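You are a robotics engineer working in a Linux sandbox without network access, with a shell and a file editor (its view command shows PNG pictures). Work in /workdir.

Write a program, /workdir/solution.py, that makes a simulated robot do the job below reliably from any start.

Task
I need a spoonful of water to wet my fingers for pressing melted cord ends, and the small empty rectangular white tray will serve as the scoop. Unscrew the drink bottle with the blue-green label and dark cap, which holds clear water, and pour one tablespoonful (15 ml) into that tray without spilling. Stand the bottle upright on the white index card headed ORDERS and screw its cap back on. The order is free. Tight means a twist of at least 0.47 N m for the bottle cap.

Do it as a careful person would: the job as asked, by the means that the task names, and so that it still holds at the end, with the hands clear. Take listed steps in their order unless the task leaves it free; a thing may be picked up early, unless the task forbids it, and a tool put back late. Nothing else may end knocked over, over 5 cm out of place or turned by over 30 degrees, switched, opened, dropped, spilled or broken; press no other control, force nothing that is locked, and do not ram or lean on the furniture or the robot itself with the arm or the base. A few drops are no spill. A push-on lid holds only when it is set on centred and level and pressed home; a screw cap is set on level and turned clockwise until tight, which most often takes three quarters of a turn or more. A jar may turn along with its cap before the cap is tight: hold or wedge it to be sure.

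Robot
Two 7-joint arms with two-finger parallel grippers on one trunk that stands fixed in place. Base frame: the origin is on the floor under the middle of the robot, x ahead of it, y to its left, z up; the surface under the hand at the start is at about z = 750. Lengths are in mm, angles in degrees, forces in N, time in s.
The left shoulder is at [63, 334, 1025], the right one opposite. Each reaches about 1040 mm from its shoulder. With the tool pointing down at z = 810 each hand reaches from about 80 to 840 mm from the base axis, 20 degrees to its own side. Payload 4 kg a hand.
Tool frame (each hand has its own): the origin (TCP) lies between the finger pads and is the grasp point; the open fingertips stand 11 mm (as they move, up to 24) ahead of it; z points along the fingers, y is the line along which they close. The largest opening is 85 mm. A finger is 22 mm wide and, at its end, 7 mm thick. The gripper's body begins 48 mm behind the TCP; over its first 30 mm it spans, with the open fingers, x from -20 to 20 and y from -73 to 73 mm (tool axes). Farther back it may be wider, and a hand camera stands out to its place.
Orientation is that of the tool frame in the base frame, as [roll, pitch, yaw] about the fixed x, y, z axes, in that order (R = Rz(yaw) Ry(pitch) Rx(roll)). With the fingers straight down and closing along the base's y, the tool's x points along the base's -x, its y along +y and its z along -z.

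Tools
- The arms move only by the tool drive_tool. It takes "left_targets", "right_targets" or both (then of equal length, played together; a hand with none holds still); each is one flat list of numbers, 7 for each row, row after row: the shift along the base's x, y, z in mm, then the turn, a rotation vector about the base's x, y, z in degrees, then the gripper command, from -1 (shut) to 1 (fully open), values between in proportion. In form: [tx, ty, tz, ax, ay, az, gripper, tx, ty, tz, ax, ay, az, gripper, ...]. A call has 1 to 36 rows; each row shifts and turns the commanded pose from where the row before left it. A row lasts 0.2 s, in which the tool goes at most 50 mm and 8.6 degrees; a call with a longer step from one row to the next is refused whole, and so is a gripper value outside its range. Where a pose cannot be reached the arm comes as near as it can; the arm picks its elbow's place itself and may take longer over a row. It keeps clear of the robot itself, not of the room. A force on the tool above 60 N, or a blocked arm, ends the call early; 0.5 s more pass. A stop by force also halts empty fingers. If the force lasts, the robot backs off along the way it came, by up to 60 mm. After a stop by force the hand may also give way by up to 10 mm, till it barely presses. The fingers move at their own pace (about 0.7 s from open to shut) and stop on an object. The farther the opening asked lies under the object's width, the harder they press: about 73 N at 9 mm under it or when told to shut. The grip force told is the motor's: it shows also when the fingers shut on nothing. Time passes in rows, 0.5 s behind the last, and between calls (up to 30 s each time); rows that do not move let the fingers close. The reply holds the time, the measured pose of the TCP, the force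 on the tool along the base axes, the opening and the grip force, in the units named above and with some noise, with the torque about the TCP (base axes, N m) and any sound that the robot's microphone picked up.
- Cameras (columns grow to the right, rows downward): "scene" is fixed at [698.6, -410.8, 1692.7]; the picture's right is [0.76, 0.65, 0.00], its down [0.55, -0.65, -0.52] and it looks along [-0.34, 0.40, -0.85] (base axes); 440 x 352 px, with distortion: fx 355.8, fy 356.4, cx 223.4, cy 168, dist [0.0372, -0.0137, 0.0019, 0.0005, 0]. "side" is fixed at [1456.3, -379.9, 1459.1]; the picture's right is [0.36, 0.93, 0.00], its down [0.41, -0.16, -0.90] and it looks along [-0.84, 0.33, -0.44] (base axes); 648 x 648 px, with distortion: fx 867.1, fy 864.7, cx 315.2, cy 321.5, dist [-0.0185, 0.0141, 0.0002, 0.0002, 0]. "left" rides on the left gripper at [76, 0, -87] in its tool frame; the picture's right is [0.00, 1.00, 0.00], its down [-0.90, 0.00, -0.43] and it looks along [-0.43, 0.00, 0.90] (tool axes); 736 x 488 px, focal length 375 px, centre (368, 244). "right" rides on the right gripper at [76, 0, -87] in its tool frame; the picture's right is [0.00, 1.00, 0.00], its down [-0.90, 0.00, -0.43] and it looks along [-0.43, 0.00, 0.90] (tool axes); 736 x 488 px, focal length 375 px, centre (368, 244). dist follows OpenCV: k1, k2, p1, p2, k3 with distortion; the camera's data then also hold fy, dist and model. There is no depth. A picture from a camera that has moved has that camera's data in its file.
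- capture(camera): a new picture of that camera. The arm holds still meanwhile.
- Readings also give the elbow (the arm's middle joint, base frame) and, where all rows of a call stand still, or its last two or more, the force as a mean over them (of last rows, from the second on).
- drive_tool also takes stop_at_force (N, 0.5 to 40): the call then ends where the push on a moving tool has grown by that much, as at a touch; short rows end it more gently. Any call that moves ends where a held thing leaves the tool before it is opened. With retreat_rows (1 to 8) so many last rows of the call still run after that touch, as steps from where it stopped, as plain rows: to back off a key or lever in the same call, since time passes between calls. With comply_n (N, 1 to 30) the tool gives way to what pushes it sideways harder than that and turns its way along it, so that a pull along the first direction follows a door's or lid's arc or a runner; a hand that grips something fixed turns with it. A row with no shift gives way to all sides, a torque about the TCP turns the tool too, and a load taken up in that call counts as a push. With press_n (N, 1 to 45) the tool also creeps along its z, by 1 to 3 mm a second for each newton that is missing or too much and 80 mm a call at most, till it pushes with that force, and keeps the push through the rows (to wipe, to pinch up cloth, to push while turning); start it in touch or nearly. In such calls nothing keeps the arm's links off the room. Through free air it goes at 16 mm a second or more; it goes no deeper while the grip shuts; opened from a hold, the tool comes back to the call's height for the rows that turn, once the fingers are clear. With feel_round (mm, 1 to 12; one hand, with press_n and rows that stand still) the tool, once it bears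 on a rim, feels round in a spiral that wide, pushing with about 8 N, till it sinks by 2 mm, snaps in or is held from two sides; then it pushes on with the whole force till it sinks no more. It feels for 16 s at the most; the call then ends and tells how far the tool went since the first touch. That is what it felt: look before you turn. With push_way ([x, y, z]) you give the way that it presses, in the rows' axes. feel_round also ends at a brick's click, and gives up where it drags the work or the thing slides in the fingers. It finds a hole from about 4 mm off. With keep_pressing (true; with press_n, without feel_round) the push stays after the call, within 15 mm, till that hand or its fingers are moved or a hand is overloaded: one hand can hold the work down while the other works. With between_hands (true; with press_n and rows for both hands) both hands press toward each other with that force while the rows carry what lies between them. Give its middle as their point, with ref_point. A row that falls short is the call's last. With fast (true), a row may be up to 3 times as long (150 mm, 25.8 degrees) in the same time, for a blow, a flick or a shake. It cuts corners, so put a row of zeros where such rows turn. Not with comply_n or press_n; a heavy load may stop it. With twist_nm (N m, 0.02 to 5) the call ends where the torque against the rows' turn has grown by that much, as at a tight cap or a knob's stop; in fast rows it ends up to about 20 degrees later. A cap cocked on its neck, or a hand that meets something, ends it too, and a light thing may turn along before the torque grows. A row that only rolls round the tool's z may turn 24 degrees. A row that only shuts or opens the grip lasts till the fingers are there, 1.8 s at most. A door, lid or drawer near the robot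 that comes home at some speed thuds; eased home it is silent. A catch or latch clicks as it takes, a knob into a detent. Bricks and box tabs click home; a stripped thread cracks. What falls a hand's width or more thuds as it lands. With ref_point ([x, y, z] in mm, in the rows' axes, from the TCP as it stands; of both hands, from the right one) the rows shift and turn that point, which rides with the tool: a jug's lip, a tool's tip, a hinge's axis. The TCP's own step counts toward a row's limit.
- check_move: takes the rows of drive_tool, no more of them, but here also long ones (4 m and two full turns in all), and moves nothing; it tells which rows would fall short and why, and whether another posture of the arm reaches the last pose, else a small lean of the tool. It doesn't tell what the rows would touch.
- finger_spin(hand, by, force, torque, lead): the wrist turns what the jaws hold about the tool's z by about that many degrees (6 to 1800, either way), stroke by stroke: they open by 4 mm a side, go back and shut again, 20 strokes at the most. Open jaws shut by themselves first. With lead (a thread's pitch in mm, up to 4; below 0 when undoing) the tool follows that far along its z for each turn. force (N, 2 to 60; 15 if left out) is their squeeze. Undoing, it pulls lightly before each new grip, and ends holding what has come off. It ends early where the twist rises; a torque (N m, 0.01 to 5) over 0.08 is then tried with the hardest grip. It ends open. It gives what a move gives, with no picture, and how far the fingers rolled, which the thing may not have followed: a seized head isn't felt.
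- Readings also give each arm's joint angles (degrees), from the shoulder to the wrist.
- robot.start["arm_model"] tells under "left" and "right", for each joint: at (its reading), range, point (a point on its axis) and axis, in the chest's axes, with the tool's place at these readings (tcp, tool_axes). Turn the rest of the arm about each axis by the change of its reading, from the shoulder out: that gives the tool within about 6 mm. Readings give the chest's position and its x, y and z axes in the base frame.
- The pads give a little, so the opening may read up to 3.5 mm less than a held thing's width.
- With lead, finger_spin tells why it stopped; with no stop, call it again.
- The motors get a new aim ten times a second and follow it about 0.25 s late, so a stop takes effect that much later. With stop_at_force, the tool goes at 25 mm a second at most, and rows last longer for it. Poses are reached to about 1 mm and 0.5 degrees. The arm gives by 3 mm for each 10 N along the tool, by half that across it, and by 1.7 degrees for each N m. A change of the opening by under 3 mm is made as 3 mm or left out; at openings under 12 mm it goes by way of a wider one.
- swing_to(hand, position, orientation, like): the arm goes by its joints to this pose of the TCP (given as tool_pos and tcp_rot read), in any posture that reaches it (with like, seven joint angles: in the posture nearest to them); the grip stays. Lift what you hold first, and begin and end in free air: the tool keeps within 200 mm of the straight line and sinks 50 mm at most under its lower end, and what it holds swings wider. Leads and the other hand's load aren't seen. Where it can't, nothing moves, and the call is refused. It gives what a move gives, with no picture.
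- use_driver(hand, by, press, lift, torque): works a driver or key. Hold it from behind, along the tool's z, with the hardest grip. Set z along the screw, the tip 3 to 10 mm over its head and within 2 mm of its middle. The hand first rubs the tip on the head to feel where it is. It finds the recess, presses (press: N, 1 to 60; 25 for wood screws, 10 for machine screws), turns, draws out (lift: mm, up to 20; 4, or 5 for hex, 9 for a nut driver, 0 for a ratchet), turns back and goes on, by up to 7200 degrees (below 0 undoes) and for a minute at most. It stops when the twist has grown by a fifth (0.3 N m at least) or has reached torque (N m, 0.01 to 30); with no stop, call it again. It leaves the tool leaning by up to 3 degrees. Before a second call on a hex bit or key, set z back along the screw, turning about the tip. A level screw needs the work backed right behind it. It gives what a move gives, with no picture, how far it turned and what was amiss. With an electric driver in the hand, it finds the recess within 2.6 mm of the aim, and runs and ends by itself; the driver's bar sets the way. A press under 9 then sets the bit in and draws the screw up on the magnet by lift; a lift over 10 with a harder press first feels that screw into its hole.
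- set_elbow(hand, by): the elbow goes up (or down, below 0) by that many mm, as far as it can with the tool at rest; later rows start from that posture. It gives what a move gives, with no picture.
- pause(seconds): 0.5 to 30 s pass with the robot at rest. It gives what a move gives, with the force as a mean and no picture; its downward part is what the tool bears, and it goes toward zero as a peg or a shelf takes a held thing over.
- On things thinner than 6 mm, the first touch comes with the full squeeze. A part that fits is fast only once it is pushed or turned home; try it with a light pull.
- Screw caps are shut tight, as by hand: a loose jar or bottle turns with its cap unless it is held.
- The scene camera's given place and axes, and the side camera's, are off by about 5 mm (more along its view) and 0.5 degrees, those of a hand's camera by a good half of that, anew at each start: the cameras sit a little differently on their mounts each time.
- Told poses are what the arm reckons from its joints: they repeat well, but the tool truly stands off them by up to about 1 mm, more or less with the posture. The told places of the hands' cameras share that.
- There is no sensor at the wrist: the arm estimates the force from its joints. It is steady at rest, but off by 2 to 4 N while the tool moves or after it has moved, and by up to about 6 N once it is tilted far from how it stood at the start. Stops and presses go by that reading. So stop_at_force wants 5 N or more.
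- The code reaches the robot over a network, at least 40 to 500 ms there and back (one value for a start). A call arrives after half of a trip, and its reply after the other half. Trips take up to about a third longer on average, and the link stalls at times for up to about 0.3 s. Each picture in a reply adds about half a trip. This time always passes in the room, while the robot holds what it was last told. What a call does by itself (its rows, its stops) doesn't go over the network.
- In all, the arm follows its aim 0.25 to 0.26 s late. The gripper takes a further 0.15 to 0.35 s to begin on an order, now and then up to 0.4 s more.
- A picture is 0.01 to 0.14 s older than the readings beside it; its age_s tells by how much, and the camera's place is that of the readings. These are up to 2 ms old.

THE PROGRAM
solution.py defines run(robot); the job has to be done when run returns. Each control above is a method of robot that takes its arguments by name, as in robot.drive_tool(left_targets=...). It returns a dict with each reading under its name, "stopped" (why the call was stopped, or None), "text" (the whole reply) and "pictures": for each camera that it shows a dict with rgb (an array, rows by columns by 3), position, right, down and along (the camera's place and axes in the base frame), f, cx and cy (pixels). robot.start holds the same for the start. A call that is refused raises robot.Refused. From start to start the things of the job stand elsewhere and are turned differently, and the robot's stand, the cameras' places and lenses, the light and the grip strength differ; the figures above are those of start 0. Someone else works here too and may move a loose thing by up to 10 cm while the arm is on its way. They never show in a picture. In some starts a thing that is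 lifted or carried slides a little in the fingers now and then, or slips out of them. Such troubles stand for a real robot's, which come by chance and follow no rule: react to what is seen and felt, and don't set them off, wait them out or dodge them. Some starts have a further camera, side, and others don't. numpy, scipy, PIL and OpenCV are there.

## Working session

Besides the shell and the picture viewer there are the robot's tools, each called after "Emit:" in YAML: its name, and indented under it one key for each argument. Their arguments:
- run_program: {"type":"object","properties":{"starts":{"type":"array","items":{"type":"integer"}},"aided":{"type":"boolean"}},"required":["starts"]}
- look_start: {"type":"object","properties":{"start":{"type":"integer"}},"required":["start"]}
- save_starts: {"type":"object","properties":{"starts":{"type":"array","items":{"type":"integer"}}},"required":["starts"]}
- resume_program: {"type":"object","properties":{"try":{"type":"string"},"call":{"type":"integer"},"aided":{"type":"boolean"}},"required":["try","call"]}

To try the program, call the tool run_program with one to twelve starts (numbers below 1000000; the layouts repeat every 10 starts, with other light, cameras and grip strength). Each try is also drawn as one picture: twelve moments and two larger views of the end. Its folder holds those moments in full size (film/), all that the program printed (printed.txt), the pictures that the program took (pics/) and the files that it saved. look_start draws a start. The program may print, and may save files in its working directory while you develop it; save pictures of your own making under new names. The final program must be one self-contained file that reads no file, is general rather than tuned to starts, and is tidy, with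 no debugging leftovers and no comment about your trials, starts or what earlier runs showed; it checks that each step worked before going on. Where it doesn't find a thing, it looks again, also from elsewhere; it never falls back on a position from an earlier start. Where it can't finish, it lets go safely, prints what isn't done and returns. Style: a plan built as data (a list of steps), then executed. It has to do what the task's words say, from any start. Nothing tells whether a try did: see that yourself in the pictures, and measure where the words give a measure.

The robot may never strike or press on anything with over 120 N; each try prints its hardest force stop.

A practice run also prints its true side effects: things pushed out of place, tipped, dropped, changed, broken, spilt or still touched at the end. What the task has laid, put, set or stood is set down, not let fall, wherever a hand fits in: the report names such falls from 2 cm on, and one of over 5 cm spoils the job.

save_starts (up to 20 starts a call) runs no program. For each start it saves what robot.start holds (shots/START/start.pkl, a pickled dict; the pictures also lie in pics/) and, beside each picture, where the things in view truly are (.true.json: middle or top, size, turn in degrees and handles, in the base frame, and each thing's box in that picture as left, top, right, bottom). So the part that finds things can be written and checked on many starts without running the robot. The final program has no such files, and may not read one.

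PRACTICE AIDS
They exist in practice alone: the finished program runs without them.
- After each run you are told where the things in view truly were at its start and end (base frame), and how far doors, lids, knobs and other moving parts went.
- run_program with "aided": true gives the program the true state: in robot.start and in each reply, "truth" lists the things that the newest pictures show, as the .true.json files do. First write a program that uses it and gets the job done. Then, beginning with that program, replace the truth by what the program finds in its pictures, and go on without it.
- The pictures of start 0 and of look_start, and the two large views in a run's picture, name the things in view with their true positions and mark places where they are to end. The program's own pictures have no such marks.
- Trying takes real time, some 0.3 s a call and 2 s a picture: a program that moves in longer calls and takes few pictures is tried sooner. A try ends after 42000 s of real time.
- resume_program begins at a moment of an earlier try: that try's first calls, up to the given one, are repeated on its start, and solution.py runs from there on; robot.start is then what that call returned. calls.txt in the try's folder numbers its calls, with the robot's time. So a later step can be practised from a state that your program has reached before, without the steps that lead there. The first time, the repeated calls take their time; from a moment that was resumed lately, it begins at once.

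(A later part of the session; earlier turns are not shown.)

```bash
cd /workdir; cat src/50_job.py
```

```text
# ---------------------------------------------------------------- the job

HOLD_OPENINGS, HOLD_FORCES = (61.5, 60.2, 59.0, 58.0, 57.0), (21.0, 30.0, 38.0)
CAP_GRIP_HEIGHT, CAP_PICK_HEIGHT, LEAST_CAP_REACH = 211.0, 23.0, 12.0
CAP_CLEAR_OPENING, CAP_CARRY_OPENING, CAP_FIRM_OPENING = 62.0, 35.0, 26.0
GAUGE_BACKS, LAST_LOOK_BACK = (STAND_OFF, 130.0, 100.0), 55.0
THREAD_LEAD, TIGHT_TORQUE = 3.0, 0.75
TRAVEL_HEIGHT, LOW_LIFT, FULL_STRETCH = 300.0, 12.0, 645.0
PARKED = {"left": from_above((420, 430), 380, 0), "right": from_above((420, -400), 380, 0)}
CAP_SPOTS = table_grid((330, -330), (570, -40), 15).reshape(-1, 3)
MOST_ROUNDS, MOST_SIPS, MOST_SEATINGS, MOST_CARRIES = 9, 10, 5, 8


class Job:
    """The steps of the job, and what is known of the things on the table."""

    def __init__(self, robot):
        self.hands = Hands(robot)
        self.bottle = self.tray = self.card = self.clutter = self.cap = None
        self.azimuth = self.grip = self.water = self.way = self.pour = None
        self.hold, self.label_errors, self.cap_error = 0, {}, 0.0

    # -- looking

    def survey(self):
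        hands = self.hands
        views = [(hand, View(hands.state["pictures"][hand])) for hand in HANDS]
        for hand, y in (("left", 270), ("right", -130)):
            hands.swing(hand, from_above((480, y), 400, 0))
            views.append((hand, hands.look(hand)))
        for hand, y, side in (("left", 270, 1), ("right", -130, -1)):
            for pose in (from_above((400, y), 330, -88 * side), from_above((470, y - 40 * side), 420, 88 * side)):
                hands.travel(hand, pose)
                views.append((hand, hands.look(hand)))
        hands.camera_error = mounting_errors(views)
        views = [view for _, view in views]
        self.bottle, self.tray, self.card = (self.agreed(name, find, views[2:]) for name, find in
                                             (("bottle", find_bottle), ("tray", find_tray), ("card", find_card)))
        self.clutter = find_clutter(views, [(BOTTLE_BODY, self.bottle), (TRAY_BODY, self.tray), (CARD_SHAPE, self.card)])

    def agreed(self, name, find, views):
        """The place on which the views agree best; where none shows the thing, the hands search the table."""
        found = [place for place in map(find, views) if place is not None]
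        if found:
            return min(found, key=lambda place: sum(np.linalg.norm(place[:2] - other[:2]) for other in found))
        for hand, other, spot in (("left", "right", (430, 280)), ("right", "left", (430, -150)), ("right", "left", (480, 50))):
            self.park(other)
            try:
                return self.locate(hand, name, find, np.array(spot))
            except Failed:
                continue
        raise Failed(f"the {name} is nowhere to be seen")

    def locate(self, hand, name, find, last, level=0.0):
        """Look for a thing from above where it last was, then at a slant from several sides."""
        hands, arm = self.hands, self.hands.arms[hand]
        lean = 1 if arm.stretch(last) > 430 else -1
        self.rise(hand)
        for height, swerve, slant in ((410, 0, 10 * lean), (450, 0, 25 * lean), (450, 65, 28), (450, -65, 28), (500, 0, 10)):
            try:
                hands.travel(hand, looking_at(last, level, height, arm.facing(last) + swerve, slant))
            except Failed:
                continue
            place = find(hands.look(hand))
            if place is not None:
                return place
        raise Failed(f"the {name} is no longer to be seen")

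    def locate_card(self):
        def find(view):
            return find_card(view.covered_by(placed(BOTTLE_BODY, self.bottle)))

        self.card = self.locate("left", "card", find, self.card)

    def locate_bottle(self, hand):
        self.bottle = self.locate(hand, "bottle", lambda view: find_cap(view, self.bottle, CAP_TOP, 160), self.bottle, CAP_TOP)

    def locate_neck(self):
        grip = self.azimuth, self.hands.read("left", "width")
        self.bottle = self.locate("right", "neck", lambda view: find_neck(view, self.bottle, *grip), self.bottle, CAP_TOP)

    def locate_cap(self):
        self.cap = self.locate("right", "cap", lambda view: find_cap(view, self.cap, CAP_HEIGHT, 300), self.cap, CAP_HEIGHT)

    def bottle_is_still_there(self, hand):
        place = check_cap(self.hands.look(hand), self.bottle, CAP_TOP)
        if place is not None:
            self.bottle = place
        return place is not None

    def room_at(self, spots):
        """How far each spot lies from the tray and the clutter."""
        things = np.vstack([placed(evenly(TRAY_SHAPE, 5), self.tray)[:, :2], self.tray[:2], self.clutter])
        return np.linalg.norm(spots[:, None] - things, axis=-1).min(axis=1)

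    def room_from_bottle(self, spot):
        """How far the right hand, down at a spot of the table, stays from the bottle and the left hand."""
        down = from_above(spot, CAP_PICK_HEIGHT, self.hands.arms["right"].facing(spot))
        others = np.vstack([hand_balls(self.hands.pose("left")), bottle_balls(at_height(self.bottle, 0), UP)])
        return room_between(hand_balls(down), others)

    def free_spot(self, spots, near, room):
        """Of the spots, the nearest one that has so much room."""
        spots = np.array(spots)[:, :2]
        return spots[np.argmin(np.linalg.norm(spots - near, axis=1) - 10 * np.minimum(self.room_at(spots), room))]

    def lift_for(self, spot):
        """How high the bottle is carried to a spot: low, so that it stays on its foot if it slips out."""
        is_free = self.room_at(np.linspace(self.bottle, spot, 40)).min() > BOTTLE_RADIUS + 15
        return LOW_LIFT if is_free else LOW_LIFT + TRAY_HEIGHT

    def rise(self, hand):
        """Go straight up to the height for travel. The aim is taken afresh there, as a push may have shifted it."""
        hands = self.hands
        for _ in range(4):
            position, axes = hands.aim[hand]
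            if position[2] > TABLE + TRAVEL_HEIGHT - 15:
                return
            high = at_height(position, TRAVEL_HEIGHT), axes
            hands.follow(hand, hands.line(hand, high, 30) + [high])
            hands.aim[hand] = hands.pose(hand)
        raise Failed(f"the {hand} hand cannot rise")

    def park(self, hand):
        self.rise(hand)
        self.hands.travel(hand, PARKED[hand])

    # -- holding the bottle

    def take_bottle(self):
        hands = self.hands
        self.park("left")
        for _ in range(4):
            self.locate_bottle("right")
            self.azimuth, joints = plan_grip(hands.arms["left"], self.bottle, self.clutter)
            self.label_errors.clear()
            hands.swing("left", side_grip(self.bottle, self.azimuth, STAND_OFF, SWING_RISE), joints)
            if self.bottle_is_still_there("right") and self.close_in() and self.bottle_is_still_there("right"):
                return
            self.leave_bottle()
        raise Failed("the left hand got no hold of the bottle")

    def close_in(self):
        """Take the bottle from the side, guided by the left camera, which also gauges the water
        from several distances. Its error along the way is learnt while the cap still shows the true place.
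        Tells whether the bottle stayed in its place and is held."""
        hands, way, water = self.hands, heading(self.azimuth)[:2], {}
        self.grip = side_grip(self.bottle, self.azimuth)
        for back in (*GAUGE_BACKS, LAST_LOOK_BACK):
            hands.go("left", side_grip(self.bottle, self.azimuth, back), 25)
            view = hands.look("left")
            label = find_label(view)
            if label is not None:
                error = self.label_errors.setdefault(back, np.clip((label[:2] - self.bottle) @ way, -8, 8))
                last, self.bottle = self.bottle, label[:2] - error * way
                if np.linalg.norm(self.bottle - last) > 15:
                    return False
                water[back] = water_in_bottle(view, label)
        if not water:
            return False
        self.water = np.array([water.get(back) for back in GAUGE_BACKS], float)
        for back in (LAST_LOOK_BACK, 0):
            hands.go("left", side_grip(self.bottle, self.azimuth, back), 12)
            hands.trim("left", side_grip(self.bottle, self.azimuth, back))
        return self.squeeze()

    def squeeze(self, force=HOLD_FORCES[0]):
        """Close the left hand no farther than that force needs, since the bottle is thin."""
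        hands = self.hands
        for self.hold in range(self.hold, len(HOLD_OPENINGS)):
            hands.grip("left", 68)
            hands.grip("left", HOLD_OPENINGS[self.hold])
            if hands.read("left", "gripper_force") > force:
                break
        self.grip = hands.pose("left")
        return self.holds_bottle()

    def holds_bottle(self):
        return self.hands.read("left", "gripper_force") > 8 and self.hands.read("left", "width") > self.hands.opening["left"] + 1

    def back_out(self):
        hands = self.hands
        hands.grip("left", OPEN)
        behind = (at_height(self.bottle, 0) - hands.aim["left"][0]) @ heading(self.azimuth)
        hands.shift("left", -heading(self.azimuth) * max(STAND_OFF - behind, 0), 20)
        self.grip = None

    def leave_bottle(self):
        self.back_out()
        position, axes = self.hands.aim["left"]
        self.hands.go("left", (at_height(position, GRIP_HEIGHT + SWING_RISE), axes))

    def set_down(self):
        """Lower the bottle onto the table, let it settle upright and grip it afresh.
        If it has slipped out, it is sought under the hand."""
        hands = self.hands
        if self.holds_bottle():
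            hands.go("left", (self.grip[0] + 14 * UP, self.grip[1]), 10)
            hands.lower("left", 28)
        else:
            self.bottle = hands.pose("left")[0][:2]
        for _ in range(4):
            self.back_out()
            if self.close_in():
                return
        raise Failed("the left hand did not get hold of the bottle again")

    def bring_within_reach(self):
        """Move the bottle, if need be, to a free spot where either hand can reach its cap from above."""
        hands = self.hands
        spots = [spot for spot in table_grid((380, -120), (560, 130), 10).reshape(-1, 3)
                 if all(arm.stretch(spot) < FULL_STRETCH - 25 for arm in hands.arms.values())]
        for _ in range(4):
            if all(arm.stretch(self.bottle) < FULL_STRETCH for arm in hands.arms.values()):
                return
            self.tray = self.locate("right", "tray", find_tray, self.tray)
            spot = self.free_spot(spots, self.bottle, BOTTLE_RADIUS + 35)
            lift = self.lift_for(spot)
            hands.bear("left", [side_grip(place, self.azimuth, 0, lift) for place in (self.bottle, spot)], 12)
            self.bottle, self.grip = spot, side_grip(spot, self.azimuth)
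            self.set_down()
            self.locate_bottle("right")
        raise Failed("the bottle stays too far away")

    # -- the cap

    def reach_for_cap(self, hand):
        """Put the open fingers round the cap; tells whether the bottle stayed where it was."""
        hands = self.hands
        facing = hands.arms[hand].facing(self.bottle)
        hands.go(hand, from_above(self.bottle, CAP_TOP + 42, facing), 30, CAP_CLEAR_OPENING)
        if not self.bottle_is_still_there(hand):
            return False
        hands.go(hand, from_above(self.bottle, CAP_GRIP_HEIGHT, facing), 10)
        hands.trim(hand, from_above(self.bottle, CAP_GRIP_HEIGHT, facing))
        return True

    def holds_cap(self, hand):
        return abs(self.hands.read(hand, "width") - 2 * CAP_RADIUS) < 4 and self.hands.read(hand, "gripper_force") > 8

    def unscrew(self):
        hands = self.hands
        for force in HOLD_FORCES:
            if hands.read("left", "gripper_force") < force - 4:
                self.squeeze(force)
            if self.reach_for_cap("right"):
                outcome = hands.spin("right", by=-720, force=30, torque=2.0, lead=-THREAD_LEAD)
                if "come off" in outcome and self.holds_cap("right"):
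                    hands.opening["right"], self.cap = 0.0, self.bottle
                    return
                hands.grip("right", CAP_CLEAR_OPENING)
            self.locate_bottle("right")
        raise Failed("the cap did not come off")

    def lay_cap_down(self):
        """Carry the cap from over the neck to a free spot on the right, and see where it has come to lie."""
        hands = self.hands
        spots = [spot for spot in CAP_SPOTS if self.room_from_bottle(spot) > 35]
        self.cap = self.free_spot(spots, self.bottle - [0, 200], 90)
        facing = hands.arms["right"].facing(self.cap)
        position, axes = hands.aim["right"]
        hands.bear("right", [(position + 25 * UP, axes)], 8)
        self.rise("right")
        hands.travel("right", from_above(self.cap, TRAVEL_HEIGHT, facing))
        if self.holds_cap("right") and hands.bear("right", [from_above(self.cap, CAP_PICK_HEIGHT + 17, facing)], 30):
            hands.lower("right", 27)
        hands.grip("right", CAP_CLEAR_OPENING)
        self.locate_cap()

    def pick_up_cap(self):
        """Take the cap from the table. While it still lies there, the camera's error in its height is learnt."""
        hands = self.hands
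        for _ in range(4):
            self.locate_cap()
            if self.room_from_bottle(self.cap) < 8:
                raise Failed("the cap lies too near the bottle")
            facing = hands.arms["right"].facing(self.cap)
            hands.travel("right", from_above(self.cap, TRAVEL_HEIGHT, facing))
            hands.go("right", from_above(self.cap, CAP_HEIGHT + 45, facing), 35, CAP_CLEAR_OPENING)
            place = check_cap(hands.look("right"), self.cap, CAP_HEIGHT)
            if place is not None:
                hands.go("right", from_above(place, CAP_PICK_HEIGHT, facing), 10)
                hands.trim("right", from_above(place, CAP_PICK_HEIGHT, facing))
                hands.grip("right", CAP_FIRM_OPENING)
                held = self.held_cap()
                if held is not None:
                    self.cap_error += held[0][2] - (hands.pose("right")[0][2] - TABLE)
                    return self.rise("right")
                hands.grip("right", CAP_CLEAR_OPENING)
        raise Failed("the right hand got no hold of the cap")

    def held_cap(self):
        """The foot of the cap in the right hand, in tool axes, and its lean; or None."""
        held = cap_in_hand(self.hands.look("right"), self.hands.pose("right"))
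        if held is None or not self.holds_cap("right"):
            return None
        return held[0] - [0, 0, self.cap_error], held[1]

    def seat_cap(self):
        """Set the held cap level on the neck and feel for its seat; tells whether it went down over the neck.
        It cannot do so if it has slid far up between the fingers."""
        hands = self.hands
        facing = hands.arms["right"].facing(self.bottle)
        hands.travel("right", from_above(self.bottle, TRAVEL_HEIGHT, facing))
        hands.bear("right", [from_above(self.bottle, BOTTLE_HEIGHT + 48, facing)], 20)
        held = self.held_cap()
        if held is None or held[0][2] < LEAST_CAP_REACH:
            return False
        foot, lean = held
        axes = tool_axes(facing, 90) @ turn([0, -lean, 0])
        over = at_height(self.bottle, BOTTLE_HEIGHT + 6) - axes @ foot, axes
        if not hands.bear("right", [(over[0] + 12 * UP, axes), over], 8):
            return False
        hands.trim("right", over)
        hands.follow("right", [hands.aim["right"]] * 3, press_n=10, feel_round=5, push_way=[0, 0, -1])
        position, axes = hands.pose("right")
        foot = position + axes @ (self.held_cap() or held)[0]
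        if foot[2] > TABLE + BOTTLE_HEIGHT - 4.5:
            return False
        self.bottle = foot[:2]
        return True

    def set_cap_on(self):
        """A cap that does not go over the neck is laid down and taken afresh."""
        for _ in range(MOST_SEATINGS):
            self.locate_neck()
            self.pick_up_cap()
            if self.seat_cap():
                self.cap = None
                return self.hands.grip("right", CAP_CLEAR_OPENING)
            self.lay_cap_down()
        raise Failed("the cap would not go over the neck")

    def screw_on(self):
        hands = self.hands
        for force in HOLD_FORCES:
            if hands.read("left", "gripper_force") < force - 4:
                self.squeeze(force)
            self.locate_bottle("right")
            if self.reach_for_cap("right"):
                outcome = hands.spin("right", by=900, force=30, torque=TIGHT_TORQUE, lead=THREAD_LEAD)
                hands.grip("right", CAP_CLEAR_OPENING)
                if "rose to the torque" in outcome:
                    return
        raise Failed("the cap did not get tight")

    # -- pouring

    def can_pour(self, pour):
        return self.hands.can_follow("left", [pour.pose(0, 0)] + pour.approach(95, 12))

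    def watch_tray(self):
        """Choose a way to pour, with the right hand's camera over the tray. The last way is kept if it still serves."""
        hands, foot = self.hands, at_height(self.bottle, 0)
        if self.way is not None and check_tray(hands.look("right"), self.tray) is not None:
            pour = Pour(self.grip, foot, self.tray, *self.way)
            if self.can_pour(pour):
                return pour
        for _ in range(3):
            self.tray = self.locate("right", "tray", find_tray, self.tray)
            clutter = np.vstack([self.clutter, placed(circle(CAP_RADIUS, 0, 12), self.cap)[:, :2]])
            ways = plan_pours(hands.arms, hands.read("left", "joint angles"), self.grip, foot, self.tray, clutter)
            for pour, watch in ways[:6]:
                try:
                    self.rise("right")
                    hands.travel("right", (at_height(watch[0], TRAVEL_HEIGHT), watch[1]))
                    hands.go("right", watch, 35)
                except Failed:
                    continue
                if check_tray(hands.look("right"), self.tray) is None:
                    break
                if self.can_pour(pour):
                    self.way = pour.toward, pour.spin
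                    return pour
        raise Failed("no way was found to tip the bottle over the tray")

    def tip(self, poses):
        return not self.hands.follow("left", poses) and self.holds_bottle()

    def sip(self, peak):
        """Tip the bottle to peak for a moment, and back to where nothing flows."""
        shares = np.concatenate([smooth(7), [1, 1], 1 - smooth(6), [0, 0]])
        return self.tip([self.pour.pose(REST_TILT + (peak - REST_TILT) * s) for s in shares])

    def pour_round(self, flow):
        """Bring the bottle over the tray and pour the sips that flow asks for. Tells whether the
        bottle stayed fast in the fingers and the tray in its place; if not, the round ends at once."""
        hands = self.hands
        self.pour = self.watch_tray()
        as_gripped = hands.look("left")
        followed = (self.tip(hands.line("left", self.pour.pose(0, 0), 10))
                    and self.tip(self.pour.approach(REST_TILT, 35) + [self.pour.pose(REST_TILT)]))
        puddle = None
        for _ in range(MOST_SIPS):
            if not followed or slid_in_fingers(as_gripped, hands.look("left")):
                return False
            view = hands.look("right")
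            tray = check_tray(view, self.tray)
            if tray is None:
                return False
            if puddle is None:
                puddle = Puddle(tray, view)
            else:
                flow.saw(puddle.share(view))
            peak = flow.next_tilt()
            if peak is None:
                break
            followed = self.sip(peak)
            flow.sipped(peak)
        return True

    def stand_bottle(self):
        """Take the bottle back along the way it came, stand it up and grip it afresh."""
        hands = self.hands
        if self.pour is not None:
            way_back, self.pour = self.pour.approach(REST_TILT, 30)[::-1] + [self.pour.pose(0, 0)], None
            nearest = np.argmin([np.linalg.norm(turn_between(hands.aim["left"][1], axes)) for _, axes in way_back])
            if self.holds_bottle():
                hands.follow("left", hands.line("left", way_back[nearest], 25) + way_back[nearest + 1:])
            self.set_down()
        if not self.holds_bottle():
            raise Failed("the bottle is no longer in the left hand")

    def pour_spoonful(self):
        """Pour in rounds. After each the bottle is stood up, and its water level tells what has come out."""
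        at_first = self.water
        flow = Flow(known_median(at_first, BRIM_FULL))
        for _ in range(MOST_ROUNDS):
            steady = self.pour_round(flow)
            self.stand_bottle()
            flow.gauge(known_median(at_first - self.water, flow.poured), steady)
            if flow.gauged > SPOONFUL + OVER_BY:
                raise Failed(f"about {flow.gauged:.0f} ml came out")
            if flow.gauged > SPOONFUL - SHORT_BY:
                return
        raise Failed(f"only about {flow.gauged:.0f} ml came out")

    # -- the card

    def carry_to_card(self):
        self.park("right")
        self.leave_bottle()
        for _ in range(MOST_CARRIES):
            self.locate_card()
            self.locate_bottle("left")
            along, across = abs((self.bottle - self.card[:2]) @ turn(UP * self.card[2])[:2, :2])
            if along < 20 and across < 9:
                return
            if self.reach_for_cap("left"):
                self.carry()
        raise Failed("the bottle does not stand on the card")

    def carry(self):
        """Carry the bottle by its cap to the card. If it slips out, the hand rises clear before it opens."""
        hands, lift = self.hands, self.lift_for(self.card[:2])
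        hands.grip("left", CAP_CARRY_OPENING)
        way = [from_above(place, CAP_GRIP_HEIGHT + lift, hands.arms["left"].facing(place)) for place in (self.bottle, self.card)]
        hands.bear("left", way, 14)
        if self.holds_cap("left"):
            hands.lower("left", lift + 14)
        else:
            self.rise("left")
        hands.grip("left", CAP_CLEAR_OPENING)
        self.bottle = hands.pose("left")[0][:2]

    # -- letting go

    def clear_right_hand(self):
        hands = self.hands
        if self.cap is not None and self.holds_cap("right"):
            self.lay_cap_down()
        if hands.opening["right"] < CAP_CLEAR_OPENING:
            hands.grip("right", CAP_CLEAR_OPENING)
        self.park("right")

    def clear_left_hand(self):
        hands = self.hands
        if self.grip is not None:
            if self.holds_bottle():
                hands.lower("left", hands.pose("left")[0][2] - TABLE - GRIP_HEIGHT + 12)
            self.leave_bottle()
        elif hands.opening["left"] < CAP_CLEAR_OPENING:
            hands.lower("left", hands.pose("left")[0][2] - TABLE - CAP_GRIP_HEIGHT + 12)
            hands.grip("left", CAP_CLEAR_OPENING)
        self.park("left")


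# Each step: its name, what it does, and the step without which it cannot be done.
PLAN = [
    ("find the bottle, the tray and the card", Job.survey, None),
    ("take hold of the bottle", Job.take_bottle, Job.survey),
    ("bring the cap within reach", Job.bring_within_reach, Job.take_bottle),
    ("unscrew the cap", Job.unscrew, Job.bring_within_reach),
    ("lay the cap aside", Job.lay_cap_down, Job.unscrew),
    ("pour a tablespoonful into the tray", Job.pour_spoonful, Job.lay_cap_down),
    ("stand the bottle up again", Job.stand_bottle, Job.lay_cap_down),
    ("set the cap on the neck", Job.set_cap_on, Job.stand_bottle),
    ("screw the cap tight", Job.screw_on, Job.set_cap_on),
    ("stand the bottle on the card", Job.carry_to_card, Job.screw_on),
    ("clear the right hand", Job.clear_right_hand, None),
    ("clear the left hand", Job.clear_left_hand, None),
]


def run(robot):
    job, done = Job(robot), {None}
    for name, step, needed in PLAN:
        try:
            if needed not in done:
                raise Failed("an earlier step failed")
            step(job)
            done.add(step)
        except Exception as reason:
            print(f"Not done: {name}: {reason}")
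```

```bash
cd /workdir; cat src/20_see.py
```

```text
# ---------------------------------------------------------------- seeing

UNIT_CIRCLE = circle(1, 0, 72)
BOTTLE_BODY = np.vstack([circle(BOTTLE_RADIUS + 2, 0), circle(BOTTLE_RADIUS + 2, 165), circle(CAP_RADIUS + 2, CAP_TOP)])
TRAY_SHAPE = rounded_box(TRAY_SIZE, TRAY_CORNER, TRAY_HEIGHT)
TRAY_BODY = np.vstack([TRAY_SHAPE, rounded_box(np.subtract(TRAY_SIZE, 6), TRAY_CORNER, 0)])
CARD_SHAPE = rounded_box(CARD_SIZE, 0.5, 1.0)
COLLAR_SHAPE = circle(COLLAR_RADIUS, COLLAR_HEIGHT, 72)


class View:
    """A picture of a hand camera, kept as log colours. error is the camera's mounting error:
    a shift and a rotation vector in its own axes."""

    def __init__(self, picture, error=np.zeros(6)):
        told = np.array([picture["right"], picture["down"], picture["along"]], float)
        self.told = np.array(picture["position"], float), Rotation.from_matrix(told).as_matrix()
        self.focal = picture["f"]
        self.centre = np.array([picture["cx"], picture["cy"]], float) - 0.5
        self.rgb = np.asarray(picture["rgb"], np.float32)
        self.log = np.log(cv2.GaussianBlur(self.rgb, (0, 0), 0.7) + 8)
        self.size = np.array(self.rgb.shape[1::-1])
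        self.cover = np.zeros(self.rgb.shape[:2], np.uint8)
        self.correct(error)

    def covered_by(self, points):
        """Mark what lies behind a convex thing as hidden."""
        corners = np.clip(self.project(points), -3000, 3000).astype(np.int32)
        cv2.fillConvexPoly(self.cover, cv2.convexHull(corners), 1)
        return self

    def uncovered(self, pixels):
        return self.sample(pixels, self.cover) == 0

    def correct(self, error):
        self.origin = self.told[0] + error[:3] @ self.told[1]
        self.axes = turn(error[3:]) @ self.told[1]

    def on_plane(self, pixels, z):
        rays = np.concatenate([(pixels - self.centre) / self.focal, np.ones_like(pixels[..., :1])], -1) @ self.axes
        return self.origin + rays * (z - self.origin[2]) / rays[..., 2:]

    def unhidden(self, pixels):
        """In the picture, uncovered, and clear of the hand's own open fingers."""
        across = abs(pixels[..., 0] - self.centre[0])
        fingers = (pixels[..., 1] > 285) & (across > 105) & (across < 185 + 1.6 * (pixels[..., 1] - 285))
        return self.shows(pixels) & self.uncovered(pixels) & ~fingers

    def project(self, points):
        local = (points - self.origin) @ self.axes.T
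        return self.centre + self.focal * local[..., :2] / np.maximum(local[..., 2:], 1.0)

    def shows(self, pixels, margin=2):
        return np.all((pixels >= margin) & (pixels < self.size - margin), axis=-1)

    def sample(self, pixels, image=None):
        image = self.log if image is None else image
        grid = np.asarray(pixels, np.float32).reshape(len(pixels), -1, 2)
        values = cv2.remap(image, grid, None, cv2.INTER_LINEAR, borderMode=cv2.BORDER_REPLICATE)
        return values.reshape(np.shape(pixels)[:-1] + image.shape[2:])

    def outline(self, points, count=96):
        """Evenly spaced pixels round the silhouette of a convex thing, and outward normals."""
        hull = cv2.convexHull(self.project(points).astype(np.float32))[:, 0].astype(float)
        sides = np.roll(hull, -1, axis=0) - hull
        lengths = np.linalg.norm(sides, axis=1)
        ends = np.cumsum(lengths)
        along = (np.arange(count) + 0.5) / count * ends[-1]
        k = np.searchsorted(ends, along)
        tangents = sides[k] / lengths[k, None]
        pixels = hull[k] + tangents * (along - ends[k] + lengths[k])[:, None]
        return pixels, np.column_stack([tangents[:, 1], -tangents[:, 0]])


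def table_grid(low, high, step):
    xs, ys = np.arange(low[0], high[0], step), np.arange(low[1], high[1], step)
    return np.stack(np.meshgrid(xs, ys, [TABLE], indexing="ij"), axis=-1)[:, :, 0]


def grain_matches(first, second):
    """Pixels of two views that show the same spots of the table top."""
    step, half, search = 1.5, 18, 14
    grid = table_grid((220, -450), (720, 600), step)
    maps, seen = [], True
    for view in (first, second):
        pixels = view.project(grid)
        grey = view.sample(pixels).mean(axis=-1)
        maps.append(np.clip(grey - cv2.GaussianBlur(grey, (0, 0), 3), -0.12, 0.12))
        seen = seen & view.unhidden(pixels) & (np.linalg.norm(grid - view.origin, axis=-1) < 660)
    wide = half + search
    seen = ndimage.minimum_filter(seen, 2 * half + 1)
    here, there = [], []
    for i in range(wide, grid.shape[0] - wide, 24):
        for j in range(wide, grid.shape[1] - wide, 24):
            if not seen[i, j]:
                continue
            fit = cv2.matchTemplate(maps[1][i - wide:i + wide + 1, j - wide:j + wide + 1],
                                    maps[0][i - half:i + half + 1, j - half:j + half + 1], cv2.TM_CCOEFF_NORMED)
            a, b = np.unravel_index(np.argmax(fit), fit.shape)
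            rest = fit.copy()
            rest[max(a - 3, 0):a + 4, max(b - 3, 0):b + 4] = -1
            if min(a, b) == 0 or max(a, b) == 2 * search or fit[a, b] < max(0.3, rest.max() + 0.06):
                continue
            fine = [(v[0] - v[2]) / (2 * (v[0] - 2 * v[1] + v[2])) for v in (fit[a - 1:a + 2, b], fit[a, b - 1:b + 2])]
            here.append(grid[i, j])
            there.append(grid[i, j] + step * np.array([a - search + fine[0], b - search + fine[1], 0]))
    return first.project(np.reshape(here, (-1, 3))), second.project(np.reshape(there, (-1, 3)))


def mounting_errors(views):
    """Each hand camera's mounting error, such that all (hand, view) agree on the table's grain.
    The views are left corrected."""
    pairs = [(a, b, *grain_matches(a, b)) for k, (_, a) in enumerate(views) for _, b in views[:k]]
    spread = np.tile([3, 3, 3, 0.4, 0.4, 0.4], 2)

    def apply(values):
        errors = {"left": values[:6], "right": values[6:]}
        for hand, view in views:
            view.correct(errors[hand])
        return errors

    def misses(values):
        apply(values)
        gaps = [(a.on_plane(p, TABLE) - b.on_plane(q, TABLE))[:, :2].ravel() for a, b, p, q in pairs]
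        return np.concatenate(gaps + [0.5 * values / spread])

    values = np.zeros(12)
    for scale in (3.0, 0.7):
        values = optimize.least_squares(misses, values, loss="cauchy", f_scale=scale, x_scale=spread).x
    return apply(values)


def whiteness(log):
    return log[..., 2]


def blueness(log):
    return log[..., 2] - log[..., 0]


def tealness(log):
    return np.minimum(log[..., 1], log[..., 2]) - log[..., 0]


def water_marks(log):
    """Water is bluer than wood behind it, and darker than white things."""
    return np.stack([blueness(log), -0.5 * log[..., 0]], axis=-1)


def steps_across(view, pixels, normals, quality, reach):
    """How much quality falls along the normals, at offsets from the pixels up to reach; and the offsets."""
    offsets = np.arange(-reach - 1.5, reach + 1.6, 0.5)
    profile = quality(view.sample(pixels[:, None] + normals[:, None] * offsets[:, None]))
    return profile[:, :-6] - profile[:, 6:], offsets[3:-3]


def fit_outline(view, shape, place, quality, reaches, step_needed):
    """Move place till the shape's silhouette lies on edges where quality falls outward.
    Returns the place and the share of the uncovered silhouette that has such an edge."""
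    place = np.array(place, float)
    for reach in reaches:
        pixels, normals = view.outline(placed(shape, place))
        steps, offsets = steps_across(view, pixels, normals, quality, reach)
        best = np.argmax(steps * (1 - 0.3 * (offsets / reach) ** 2), axis=1)
        height = steps[np.arange(len(best)), best]
        peak = np.clip(steps - 0.6 * height[:, None], 0, None) * (abs(offsets - offsets[best, None]) <= 2)
        gaps = (peak @ offsets) / (peak.sum(axis=1) + 1e-9)
        usable = (height > step_needed) & view.shows(pixels) & view.uncovered(pixels)
        if usable.sum() < 20:
            return place, 0.0
        extent = (view.project(placed(shape, place)) @ normals.T).max(axis=0)
        slopes = np.column_stack([(view.project(placed(shape, place + 0.2 * e)) @ normals.T).max(axis=0)
                                  - extent for e in np.eye(len(place))]) / 0.2
        if len(place) > 2:
            swung = placed(shape, place + [0, 0, 0.2])
            slopes[:, 2] = np.sum((view.outline(swung)[0] - pixels) * normals, axis=1) / 0.2
            slopes[:, 2] *= abs(slopes[:, 2]) < 4
        change = np.zeros(len(place))
        for scale in (reach, reach / 2, reach / 4, 0.7):
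            weight = usable / np.sqrt(1 + ((gaps - slopes @ change) / scale) ** 2)
            change = np.linalg.lstsq(slopes * weight[:, None], gaps * weight, rcond=1e-3)[0]
        place += change
    return place, np.sum(usable & (abs(gaps - slopes @ change) < 1.5)) / max(view.uncovered(pixels).sum(), 45)


def print_share(view, place):
    """The share of a white thing's face that is covered with dark print."""
    face = table_grid((-46, -28), (47, 29), 1.0) - UP * TABLE
    bright = view.sample(view.project(placed(face, place))).mean(axis=-1)
    return float(np.mean(ndimage.grey_closing(bright, size=7) - bright > 0.16))


def fit_tray(view, guess):
    place, support = fit_outline(view, TRAY_BODY, guess, whiteness, (7, 5, 3, 3), 0.1)
    return place, support * (print_share(view, place) < 0.03)


def fit_card(view, guess):
    place, support = fit_outline(view, CARD_SHAPE, guess, whiteness, (7, 5, 3, 3), 0.1)
    return place, support * (print_share(view, place) > 0.03)


def polish(cost, guess, steps):
    return optimize.minimize(cost, guess, method="Nelder-Mead",
                             options=dict(initial_simplex=np.vstack([guess, guess + np.diag(steps)]), xatol=0.05))


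def fit_ridge(view, ring, place, reach, flank):
    """Move place till a level ring of points lies on a light line, darker at flank mm to either side.
    Returns the place and the share of the ring that has such a line."""
    outward = np.cross(np.roll(ring, -1, axis=0) - np.roll(ring, 1, axis=0), UP)
    outward /= np.linalg.norm(outward, axis=1)[:, None]
    band = ring + np.array([-flank, -0.2 * flank, 0.2 * flank, flank])[:, None, None] * outward

    def contrasts(trial):
        inner, near, far, outer = whiteness(view.sample(view.project(placed(band, trial))))
        return (near + far) / 2 - np.array([inner, outer])

    def cost(trial):
        return -np.tanh(contrasts(trial) / 0.2).mean()

    shifts = np.arange(-reach, reach + 0.1, 1.0)
    steps = np.eye(len(place))
    place = min((place + a * steps[0] + b * steps[1] for a in shifts for b in shifts), key=cost)
    place = polish(cost, place, np.ones(len(place))).x
    found = contrasts(place)
    return place, float(np.mean((found.max(axis=0) > 0.15) & (found.min(axis=0) > -0.03)))


def find_neck(view, guess, grip_azimuth, grip_width):
    """The place of the open bottle, by the light collar that the grip squeezes oval, or None."""
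    oval = COLLAR_SHAPE * [1, grip_width / (2 * BOTTLE_RADIUS - 1), 1] @ turn(UP * grip_azimuth).T
    place, support = fit_ridge(view, oval, guess, 20, 2.8)
    return place if support > 0.6 else None


def check_tray(view, guess):
    """The place of the tray, if it is about where it was, or None."""
    place = fit_outline(view, TRAY_BODY, guess, whiteness, (7, 5, 3, 3), 0.1)[0]
    steps = steps_across(view, *view.outline(placed(TRAY_BODY, place)), whiteness, 3)[0]
    return place if np.mean(steps.max(axis=1) > 0.12) > 0.62 and np.linalg.norm(place - guess) < 7 else None


def fit_arc(view, arc, values, marks, reaches):
    """Adjust values till the points arc(values) lie on an edge across which any of the marks rises downward
    in the picture. Returns the values and the share of the points that have such an edge."""
    values = np.array(values, float)
    for reach in reaches:
        pixels = view.project(arc(values))
        normals = np.gradient(pixels, axis=0) @ [[0, 1], [-1, 0]]
        normals *= np.sign(normals[:, 1].sum()) / np.linalg.norm(normals, axis=1)[:, None]
        offsets = np.arange(-reach - 1, reach + 1.1, 0.25)
        profile = marks(view.sample(pixels[:, None] + normals[:, None] * offsets[:, None]))
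        steps = ndimage.uniform_filter1d(profile[:, 8:] - profile[:, :-8], 3, axis=0).clip(0).sum(axis=-1)
        offsets, height = offsets[4:-4], steps.max(axis=1)
        peak = np.clip(steps - 0.6 * height[:, None], 0, None) * (abs(offsets - offsets[steps.argmax(axis=1), None]) <= 2)
        gaps = (peak @ offsets) / (peak.sum(axis=1) + 1e-9)
        usable = height > 0.05
        slopes = np.column_stack([np.sum((view.project(arc(values + e)) - pixels) * normals, axis=1)
                                  for e in np.eye(len(values))])
        change = np.zeros(len(values))
        for scale in (reach, reach / 2, reach / 4, 0.4, 0.4):
            weight = usable / np.sqrt(1 + ((gaps - slopes @ change) / scale) ** 2)
            change = np.linalg.lstsq(slopes * weight[:, None], gaps * weight, rcond=1e-3)[0]
        values += change
    return values, float(np.mean(usable & (abs(gaps - slopes @ change) < 0.8)))


def far_side(view, place, span):
    """Directions from a round thing's middle to the part of it that lies away from the camera."""
    away = azimuth_of(at_height(place, 0) - view.origin)
    return np.array([heading(away + angle) for angle in np.arange(-span, span + 1, 2.0)])


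def find_label(view):
    """The middle of the lower edge of the label, in a view of the standing bottle's side, or None."""
    patches = ndimage.label(tealness(view.log) > 0.5)[0]
    rows, columns = np.nonzero(patches == 1 + np.argmax(np.bincount(patches.ravel(), minlength=2)[1:]))
    if len(rows) < 300:
        return None
    lowest = np.array([columns[rows >= rows.max() - 2].mean(), rows.max()])
    nearest = view.on_plane(lowest, TABLE + LABEL_FOOT)
    middle = nearest + LABEL_RADIUS * far_side(view, nearest, 0)[0]
    for free, span, reaches in ((2, 60, (10, 4)), (3, 78, (3, 2, 2))):
        rim = middle - LABEL_RADIUS * far_side(view, middle, span)
        shift, support = fit_arc(view, lambda by: rim + by @ np.eye(3)[:free], np.zeros(free),
                                 lambda log: -tealness(log)[..., None], reaches)
        middle = middle + shift @ np.eye(3)[:free]
    return middle if support > 0.6 and abs(middle[2] - TABLE - LABEL_FOOT) < 8 else None


def water_in_bottle(view, label):
    """The millilitres in the standing bottle, by how far the water's far edge lies under the label, or None."""
    def edge(height, span):
        return label + (height - LABEL_FOOT) * UP + LABEL_RADIUS * far_side(view, label, span)

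    heights = np.arange(20, 60, 0.25)
    profile = water_marks(view.sample(view.project(np.array([edge(height, 60) for height in heights]))))
    rises = ndimage.gaussian_filter1d(-profile, 3, axis=0, order=1).clip(0).sum(axis=-1)
    guess = heights[np.argmax(np.percentile(rises, 30, axis=1))]
    (height,), support = fit_arc(view, lambda values: edge(values[0], 40), [guess], water_marks, (3, 2, 2))
    in_groove = np.maximum(0, 1 - abs(height - GROOVE_HEIGHTS) / 4).sum()
    return ML_PER_MM * (height + 0.9 * in_groove) if support > 0.4 else None


def slid_in_fingers(before, now):
    """Whether the held bottle's label has shifted or changed between two views of the holding hand's camera."""
    def pattern(view):
        grey = view.log.mean(axis=-1)
        return np.clip(cv2.GaussianBlur(grey, (0, 0), 1.5) - cv2.GaussianBlur(grey, (0, 0), 5), -0.1, 0.1)

    old, new, reach, shifts, likeness = pattern(before), pattern(now), 35, [], 0.0
    for top in (200, 330):
        fit = cv2.matchTemplate(new[top - reach:top + 115 + reach, 290:450], old[top:top + 115, 300:440], cv2.TM_CCOEFF_NORMED)
        shifts.append(abs(np.argmax(fit.max(axis=1)) - reach))
        likeness = max(likeness, fit.max())
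    return max(shifts) > 7 or likeness < 0.42


def cap_edges(view, top, axes):
    """The changes of colour across the rim of a cap's top and across the near side of its foot.
    The third of the axes points from the top to the foot."""
    rim = UNIT_CIRCLE @ axes.T
    sight = view.origin - top
    distance = np.linalg.norm(sight)
    near = rim[np.argsort(rim @ sight)[-20:]] if np.linalg.norm(sight @ axes[:, :2]) > 0.35 * distance else rim[:0]
    edges = top + np.vstack([rim * (CAP_RADIUS - 0.3), near * CAP_RADIUS + axes[:, 2] * CAP_HEIGHT])
    across = np.vstack([rim, near]) * 1.6 * distance / view.focal
    inner, outer = view.sample(view.project(np.array([edges - across, edges + across])))
    return np.linalg.norm(inner - outer, axis=-1) + 2 * abs(blueness(inner - outer))


def fit_cap(view, guess, level):
    """The place of a cap whose top lies at level, or a little higher, and the share of its edges that show."""
    def fit(height):
        def edges(place):
            return cap_edges(view, at_height(place, height), tool_axes(0, 90))

        def cost(place):
            return -np.tanh(edges(place) / 1.2).mean()

        best = polish(cost, min((guess + (x, y) for x in range(-4, 5) for y in range(-4, 5)), key=cost), [1, 1])
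        return best.fun + 0.005 * (height - level), best.x, float(np.mean(edges(best.x) > 0.7))

    return min(map(fit, (level, level + 3)), key=lambda found: found[0])[1:]


def cap_in_hand(view, pose):
    """The middle of the held cap's foot in tool axes and its lean about the tool's y, or None."""
    def edges(trial):
        return cap_edges(view, pose[0] + pose[1] @ trial[:3], pose[1] @ turn([0, trial[3], 0]))

    def cost(trial):
        return -np.tanh(edges(trial) / 0.6).mean() + 2e-4 * trial[3] ** 2

    trials = [np.array([x, y, z, 0.0]) for x in range(-12, 13) for y in (-1, 0, 1) for z in range(-16, 17)]
    best = min((polish(cost, trial, [1, 0.5, 1, 4]) for trial in sorted(trials, key=cost)[:6]),
               key=lambda result: result.fun).x
    lean = best[3] * (abs(best[3]) > 3)
    return (best[:3] + turn([0, lean, 0])[:, 2] * CAP_HEIGHT, lean) if np.mean(edges(best) > 0.25) > 0.8 else None


def outline_votes(view, grid, ring, quality, yaws):
    """For each yaw, a map of how well edges in the view follow a level ring at each grid point."""
    step = grid[1, 0, 0] - grid[0, 0, 0]
    pixels = view.project(grid + UP * ring[0, 2])
    slope = np.stack(np.gradient(cv2.GaussianBlur(quality(view.sample(pixels)), (0, 0), 1.0)))
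    slope *= view.unhidden(pixels) / (np.linalg.norm(slope, axis=0) + 0.05)
    points = evenly(ring, 1.0)
    inward = np.cross(UP, np.roll(points, -1, axis=0) - points) / len(points)
    half = int(np.linalg.norm(ring[:, :2], axis=1).max() / step) + 2
    votes = []
    for yaw in yaws:
        cells = np.rint(points @ turn(UP * yaw).T / step).astype(int) + half
        kernels = np.zeros((2 * half + 1, 2 * half + 1, 3), np.float32)
        np.add.at(kernels, (cells[:, 0], cells[:, 1]), inward @ turn(UP * yaw).T)
        votes.append(sum(cv2.filter2D(slope[k].astype(np.float32), -1, kernels[..., k].copy(),
                                      borderType=cv2.BORDER_CONSTANT) for k in (0, 1)))
    return np.array(votes)


def best_places(votes, grid, yaws, count):
    score = votes.max(axis=0)
    for _ in range(count):
        i, j = np.unravel_index(np.argmax(score), score.shape)
        yield np.append(grid[i, j, :2], yaws[np.argmax(votes[:, i, j])])
        score[max(i - 10, 0):i + 11, max(j - 10, 0):j + 11] = -1


WORK_AREA = table_grid((160, -560), (780, 660), 2.0)


def find_flat(view, ring, fit):
    """The place of the tray or the card in a view, or None."""
    yaws = np.arange(0, 180, 5)
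    votes = outline_votes(view, WORK_AREA, ring, whiteness, yaws)
    place, support = max((fit(view, guess) for guess in best_places(votes, WORK_AREA, yaws, 3)),
                         key=lambda found: found[1])
    return place if support > 0.68 else None


def find_tray(view):
    return find_flat(view, TRAY_SHAPE, fit_tray)


def find_card(view):
    return find_flat(view, CARD_SHAPE, fit_card)


def wood_colour(view):
    pixels = view.project(WORK_AREA[::4, ::4])
    return np.median(view.sample(pixels)[view.unhidden(pixels)], axis=0)


def blue_caps(view, level, least=0.75):
    """The places of the blue caps in a view whose tops lie at level, the clearest first."""
    wood = wood_colour(view)
    votes = outline_votes(view, WORK_AREA, circle(CAP_RADIUS - 0.3, level - 0.3), blueness, [0])
    fits = [fit_cap(view, guess[:2], level) for guess in best_places(votes, WORK_AREA, [0], 3)]
    for place, support in sorted(fits, key=lambda fit: -fit[1]):
        top = np.median(view.sample(view.project(placed(circle(13, level), place))), axis=0) - wood
        if support > least and blueness(top) > 0.4 and top[0] < 0.2:
            yield place


def find_cap(view, near, level, within):
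    """The place of the cap near where it was last seen, or None."""
    return next((place for place in blue_caps(view, level) if np.linalg.norm(place - near) < within), None)


def check_cap(view, guess, level):
    """The place of the cap, if it is about where it was, or None. It may lie in the hand's shadow."""
    return next((place for place in blue_caps(view, level, 0.45) if np.linalg.norm(place - guess) < 8), None)


def find_bottle(view):
    """The place of the upright bottle with a blue cap over a teal label, or None."""
    band = np.vstack([circle(LABEL_RADIUS, LABEL_FOOT + k) for k in (1, 4)])
    for place in blue_caps(view, CAP_TOP):
        if np.percentile(tealness(view.sample(view.project(placed(band, place))) - wood_colour(view)), 85) > 0.36:
            return place
    return None


def find_clutter(views, known):
    """Spots where something stands on the table: no view shows bare wood behind them, at 45 mm up.
    The known things, given as (shape, place), are left out."""
    grid = WORK_AREA[::3, ::3] + UP * 45
    odd, bare = np.zeros(grid.shape[:2]), np.zeros(grid.shape[:2])
    for view in views:
        for shape, place in known:
            view.covered_by(placed(shape * [1.2, 1.2, 1.02], place))
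        pixels = view.project(grid)
        change = view.sample(pixels) - wood_colour(view)
        strange = (change.mean(axis=-1) < -0.55) | (abs(blueness(change)) > 0.45) | (tealness(change) > 0.4)
        odd += view.unhidden(pixels) & strange
        bare += view.unhidden(pixels) & ~strange
    solid = ndimage.binary_opening((odd >= 2) & (bare == 0), np.ones((3, 3)))
    return grid[solid][:, :2]


class Puddle:
    """Finds the water in the tray by comparing a view with an earlier one from the same place."""

    FLOOR = 2.5

    def __init__(self, tray, before):
        grid = table_grid((-90, -75), (90, 75), 0.5) - UP * (TABLE - self.FLOOR)
        self.points = placed(grid, tray)
        self.floor, self.around = self.outside_rim(grid) < -4, self.outside_rim(grid) > 8
        eye = (before.origin - at_height(tray, 0)) @ turn(UP * tray[2])
        sight_lines = grid + (eye - grid) * (TRAY_HEIGHT - self.FLOOR) / (eye[2] - self.FLOOR)
        seen = (self.outside_rim(grid) < -6) & (self.outside_rim(sight_lines) < -5)
        self.nearest_seen = tuple(ndimage.distance_transform_edt(~seen, return_indices=True)[1])
        self.before = self.flat(before)

    @staticmethod
    def outside_rim(points):
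        beyond = abs(points[..., :2]) - np.array(TRAY_SIZE) / 2 + TRAY_CORNER
        return np.linalg.norm(np.maximum(beyond, 0), axis=-1) + np.minimum(beyond.max(axis=-1), 0) - TRAY_CORNER

    def flat(self, view):
        return cv2.GaussianBlur(view.sample(view.project(self.points), view.rgb), (0, 0), 2.5) + 1

    def wet(self, view):
        now = self.flat(view)
        light = self.before.mean(axis=-1)
        gain = np.median((now / self.before)[self.around & (light > np.median(light[self.around]))])
        ceiling = 252 * min(gain, 1)
        change = np.log(np.minimum(now, ceiling) / np.minimum(self.before * gain, ceiling))
        cyan = change[..., 1:].mean(axis=-1) - change[..., 0]
        wet = np.hypot(np.maximum(cyan, 0) / 0.02, change.mean(axis=-1) / 0.07) > 1
        wet = ndimage.binary_closing(ndimage.binary_opening(wet, np.ones((5, 5))), np.ones((7, 7)))
        return wet[self.nearest_seen] & self.floor

    def share(self, view):
        """The share of the floor that has become wet."""
        return self.wet(view).sum() / self.floor.sum()
```

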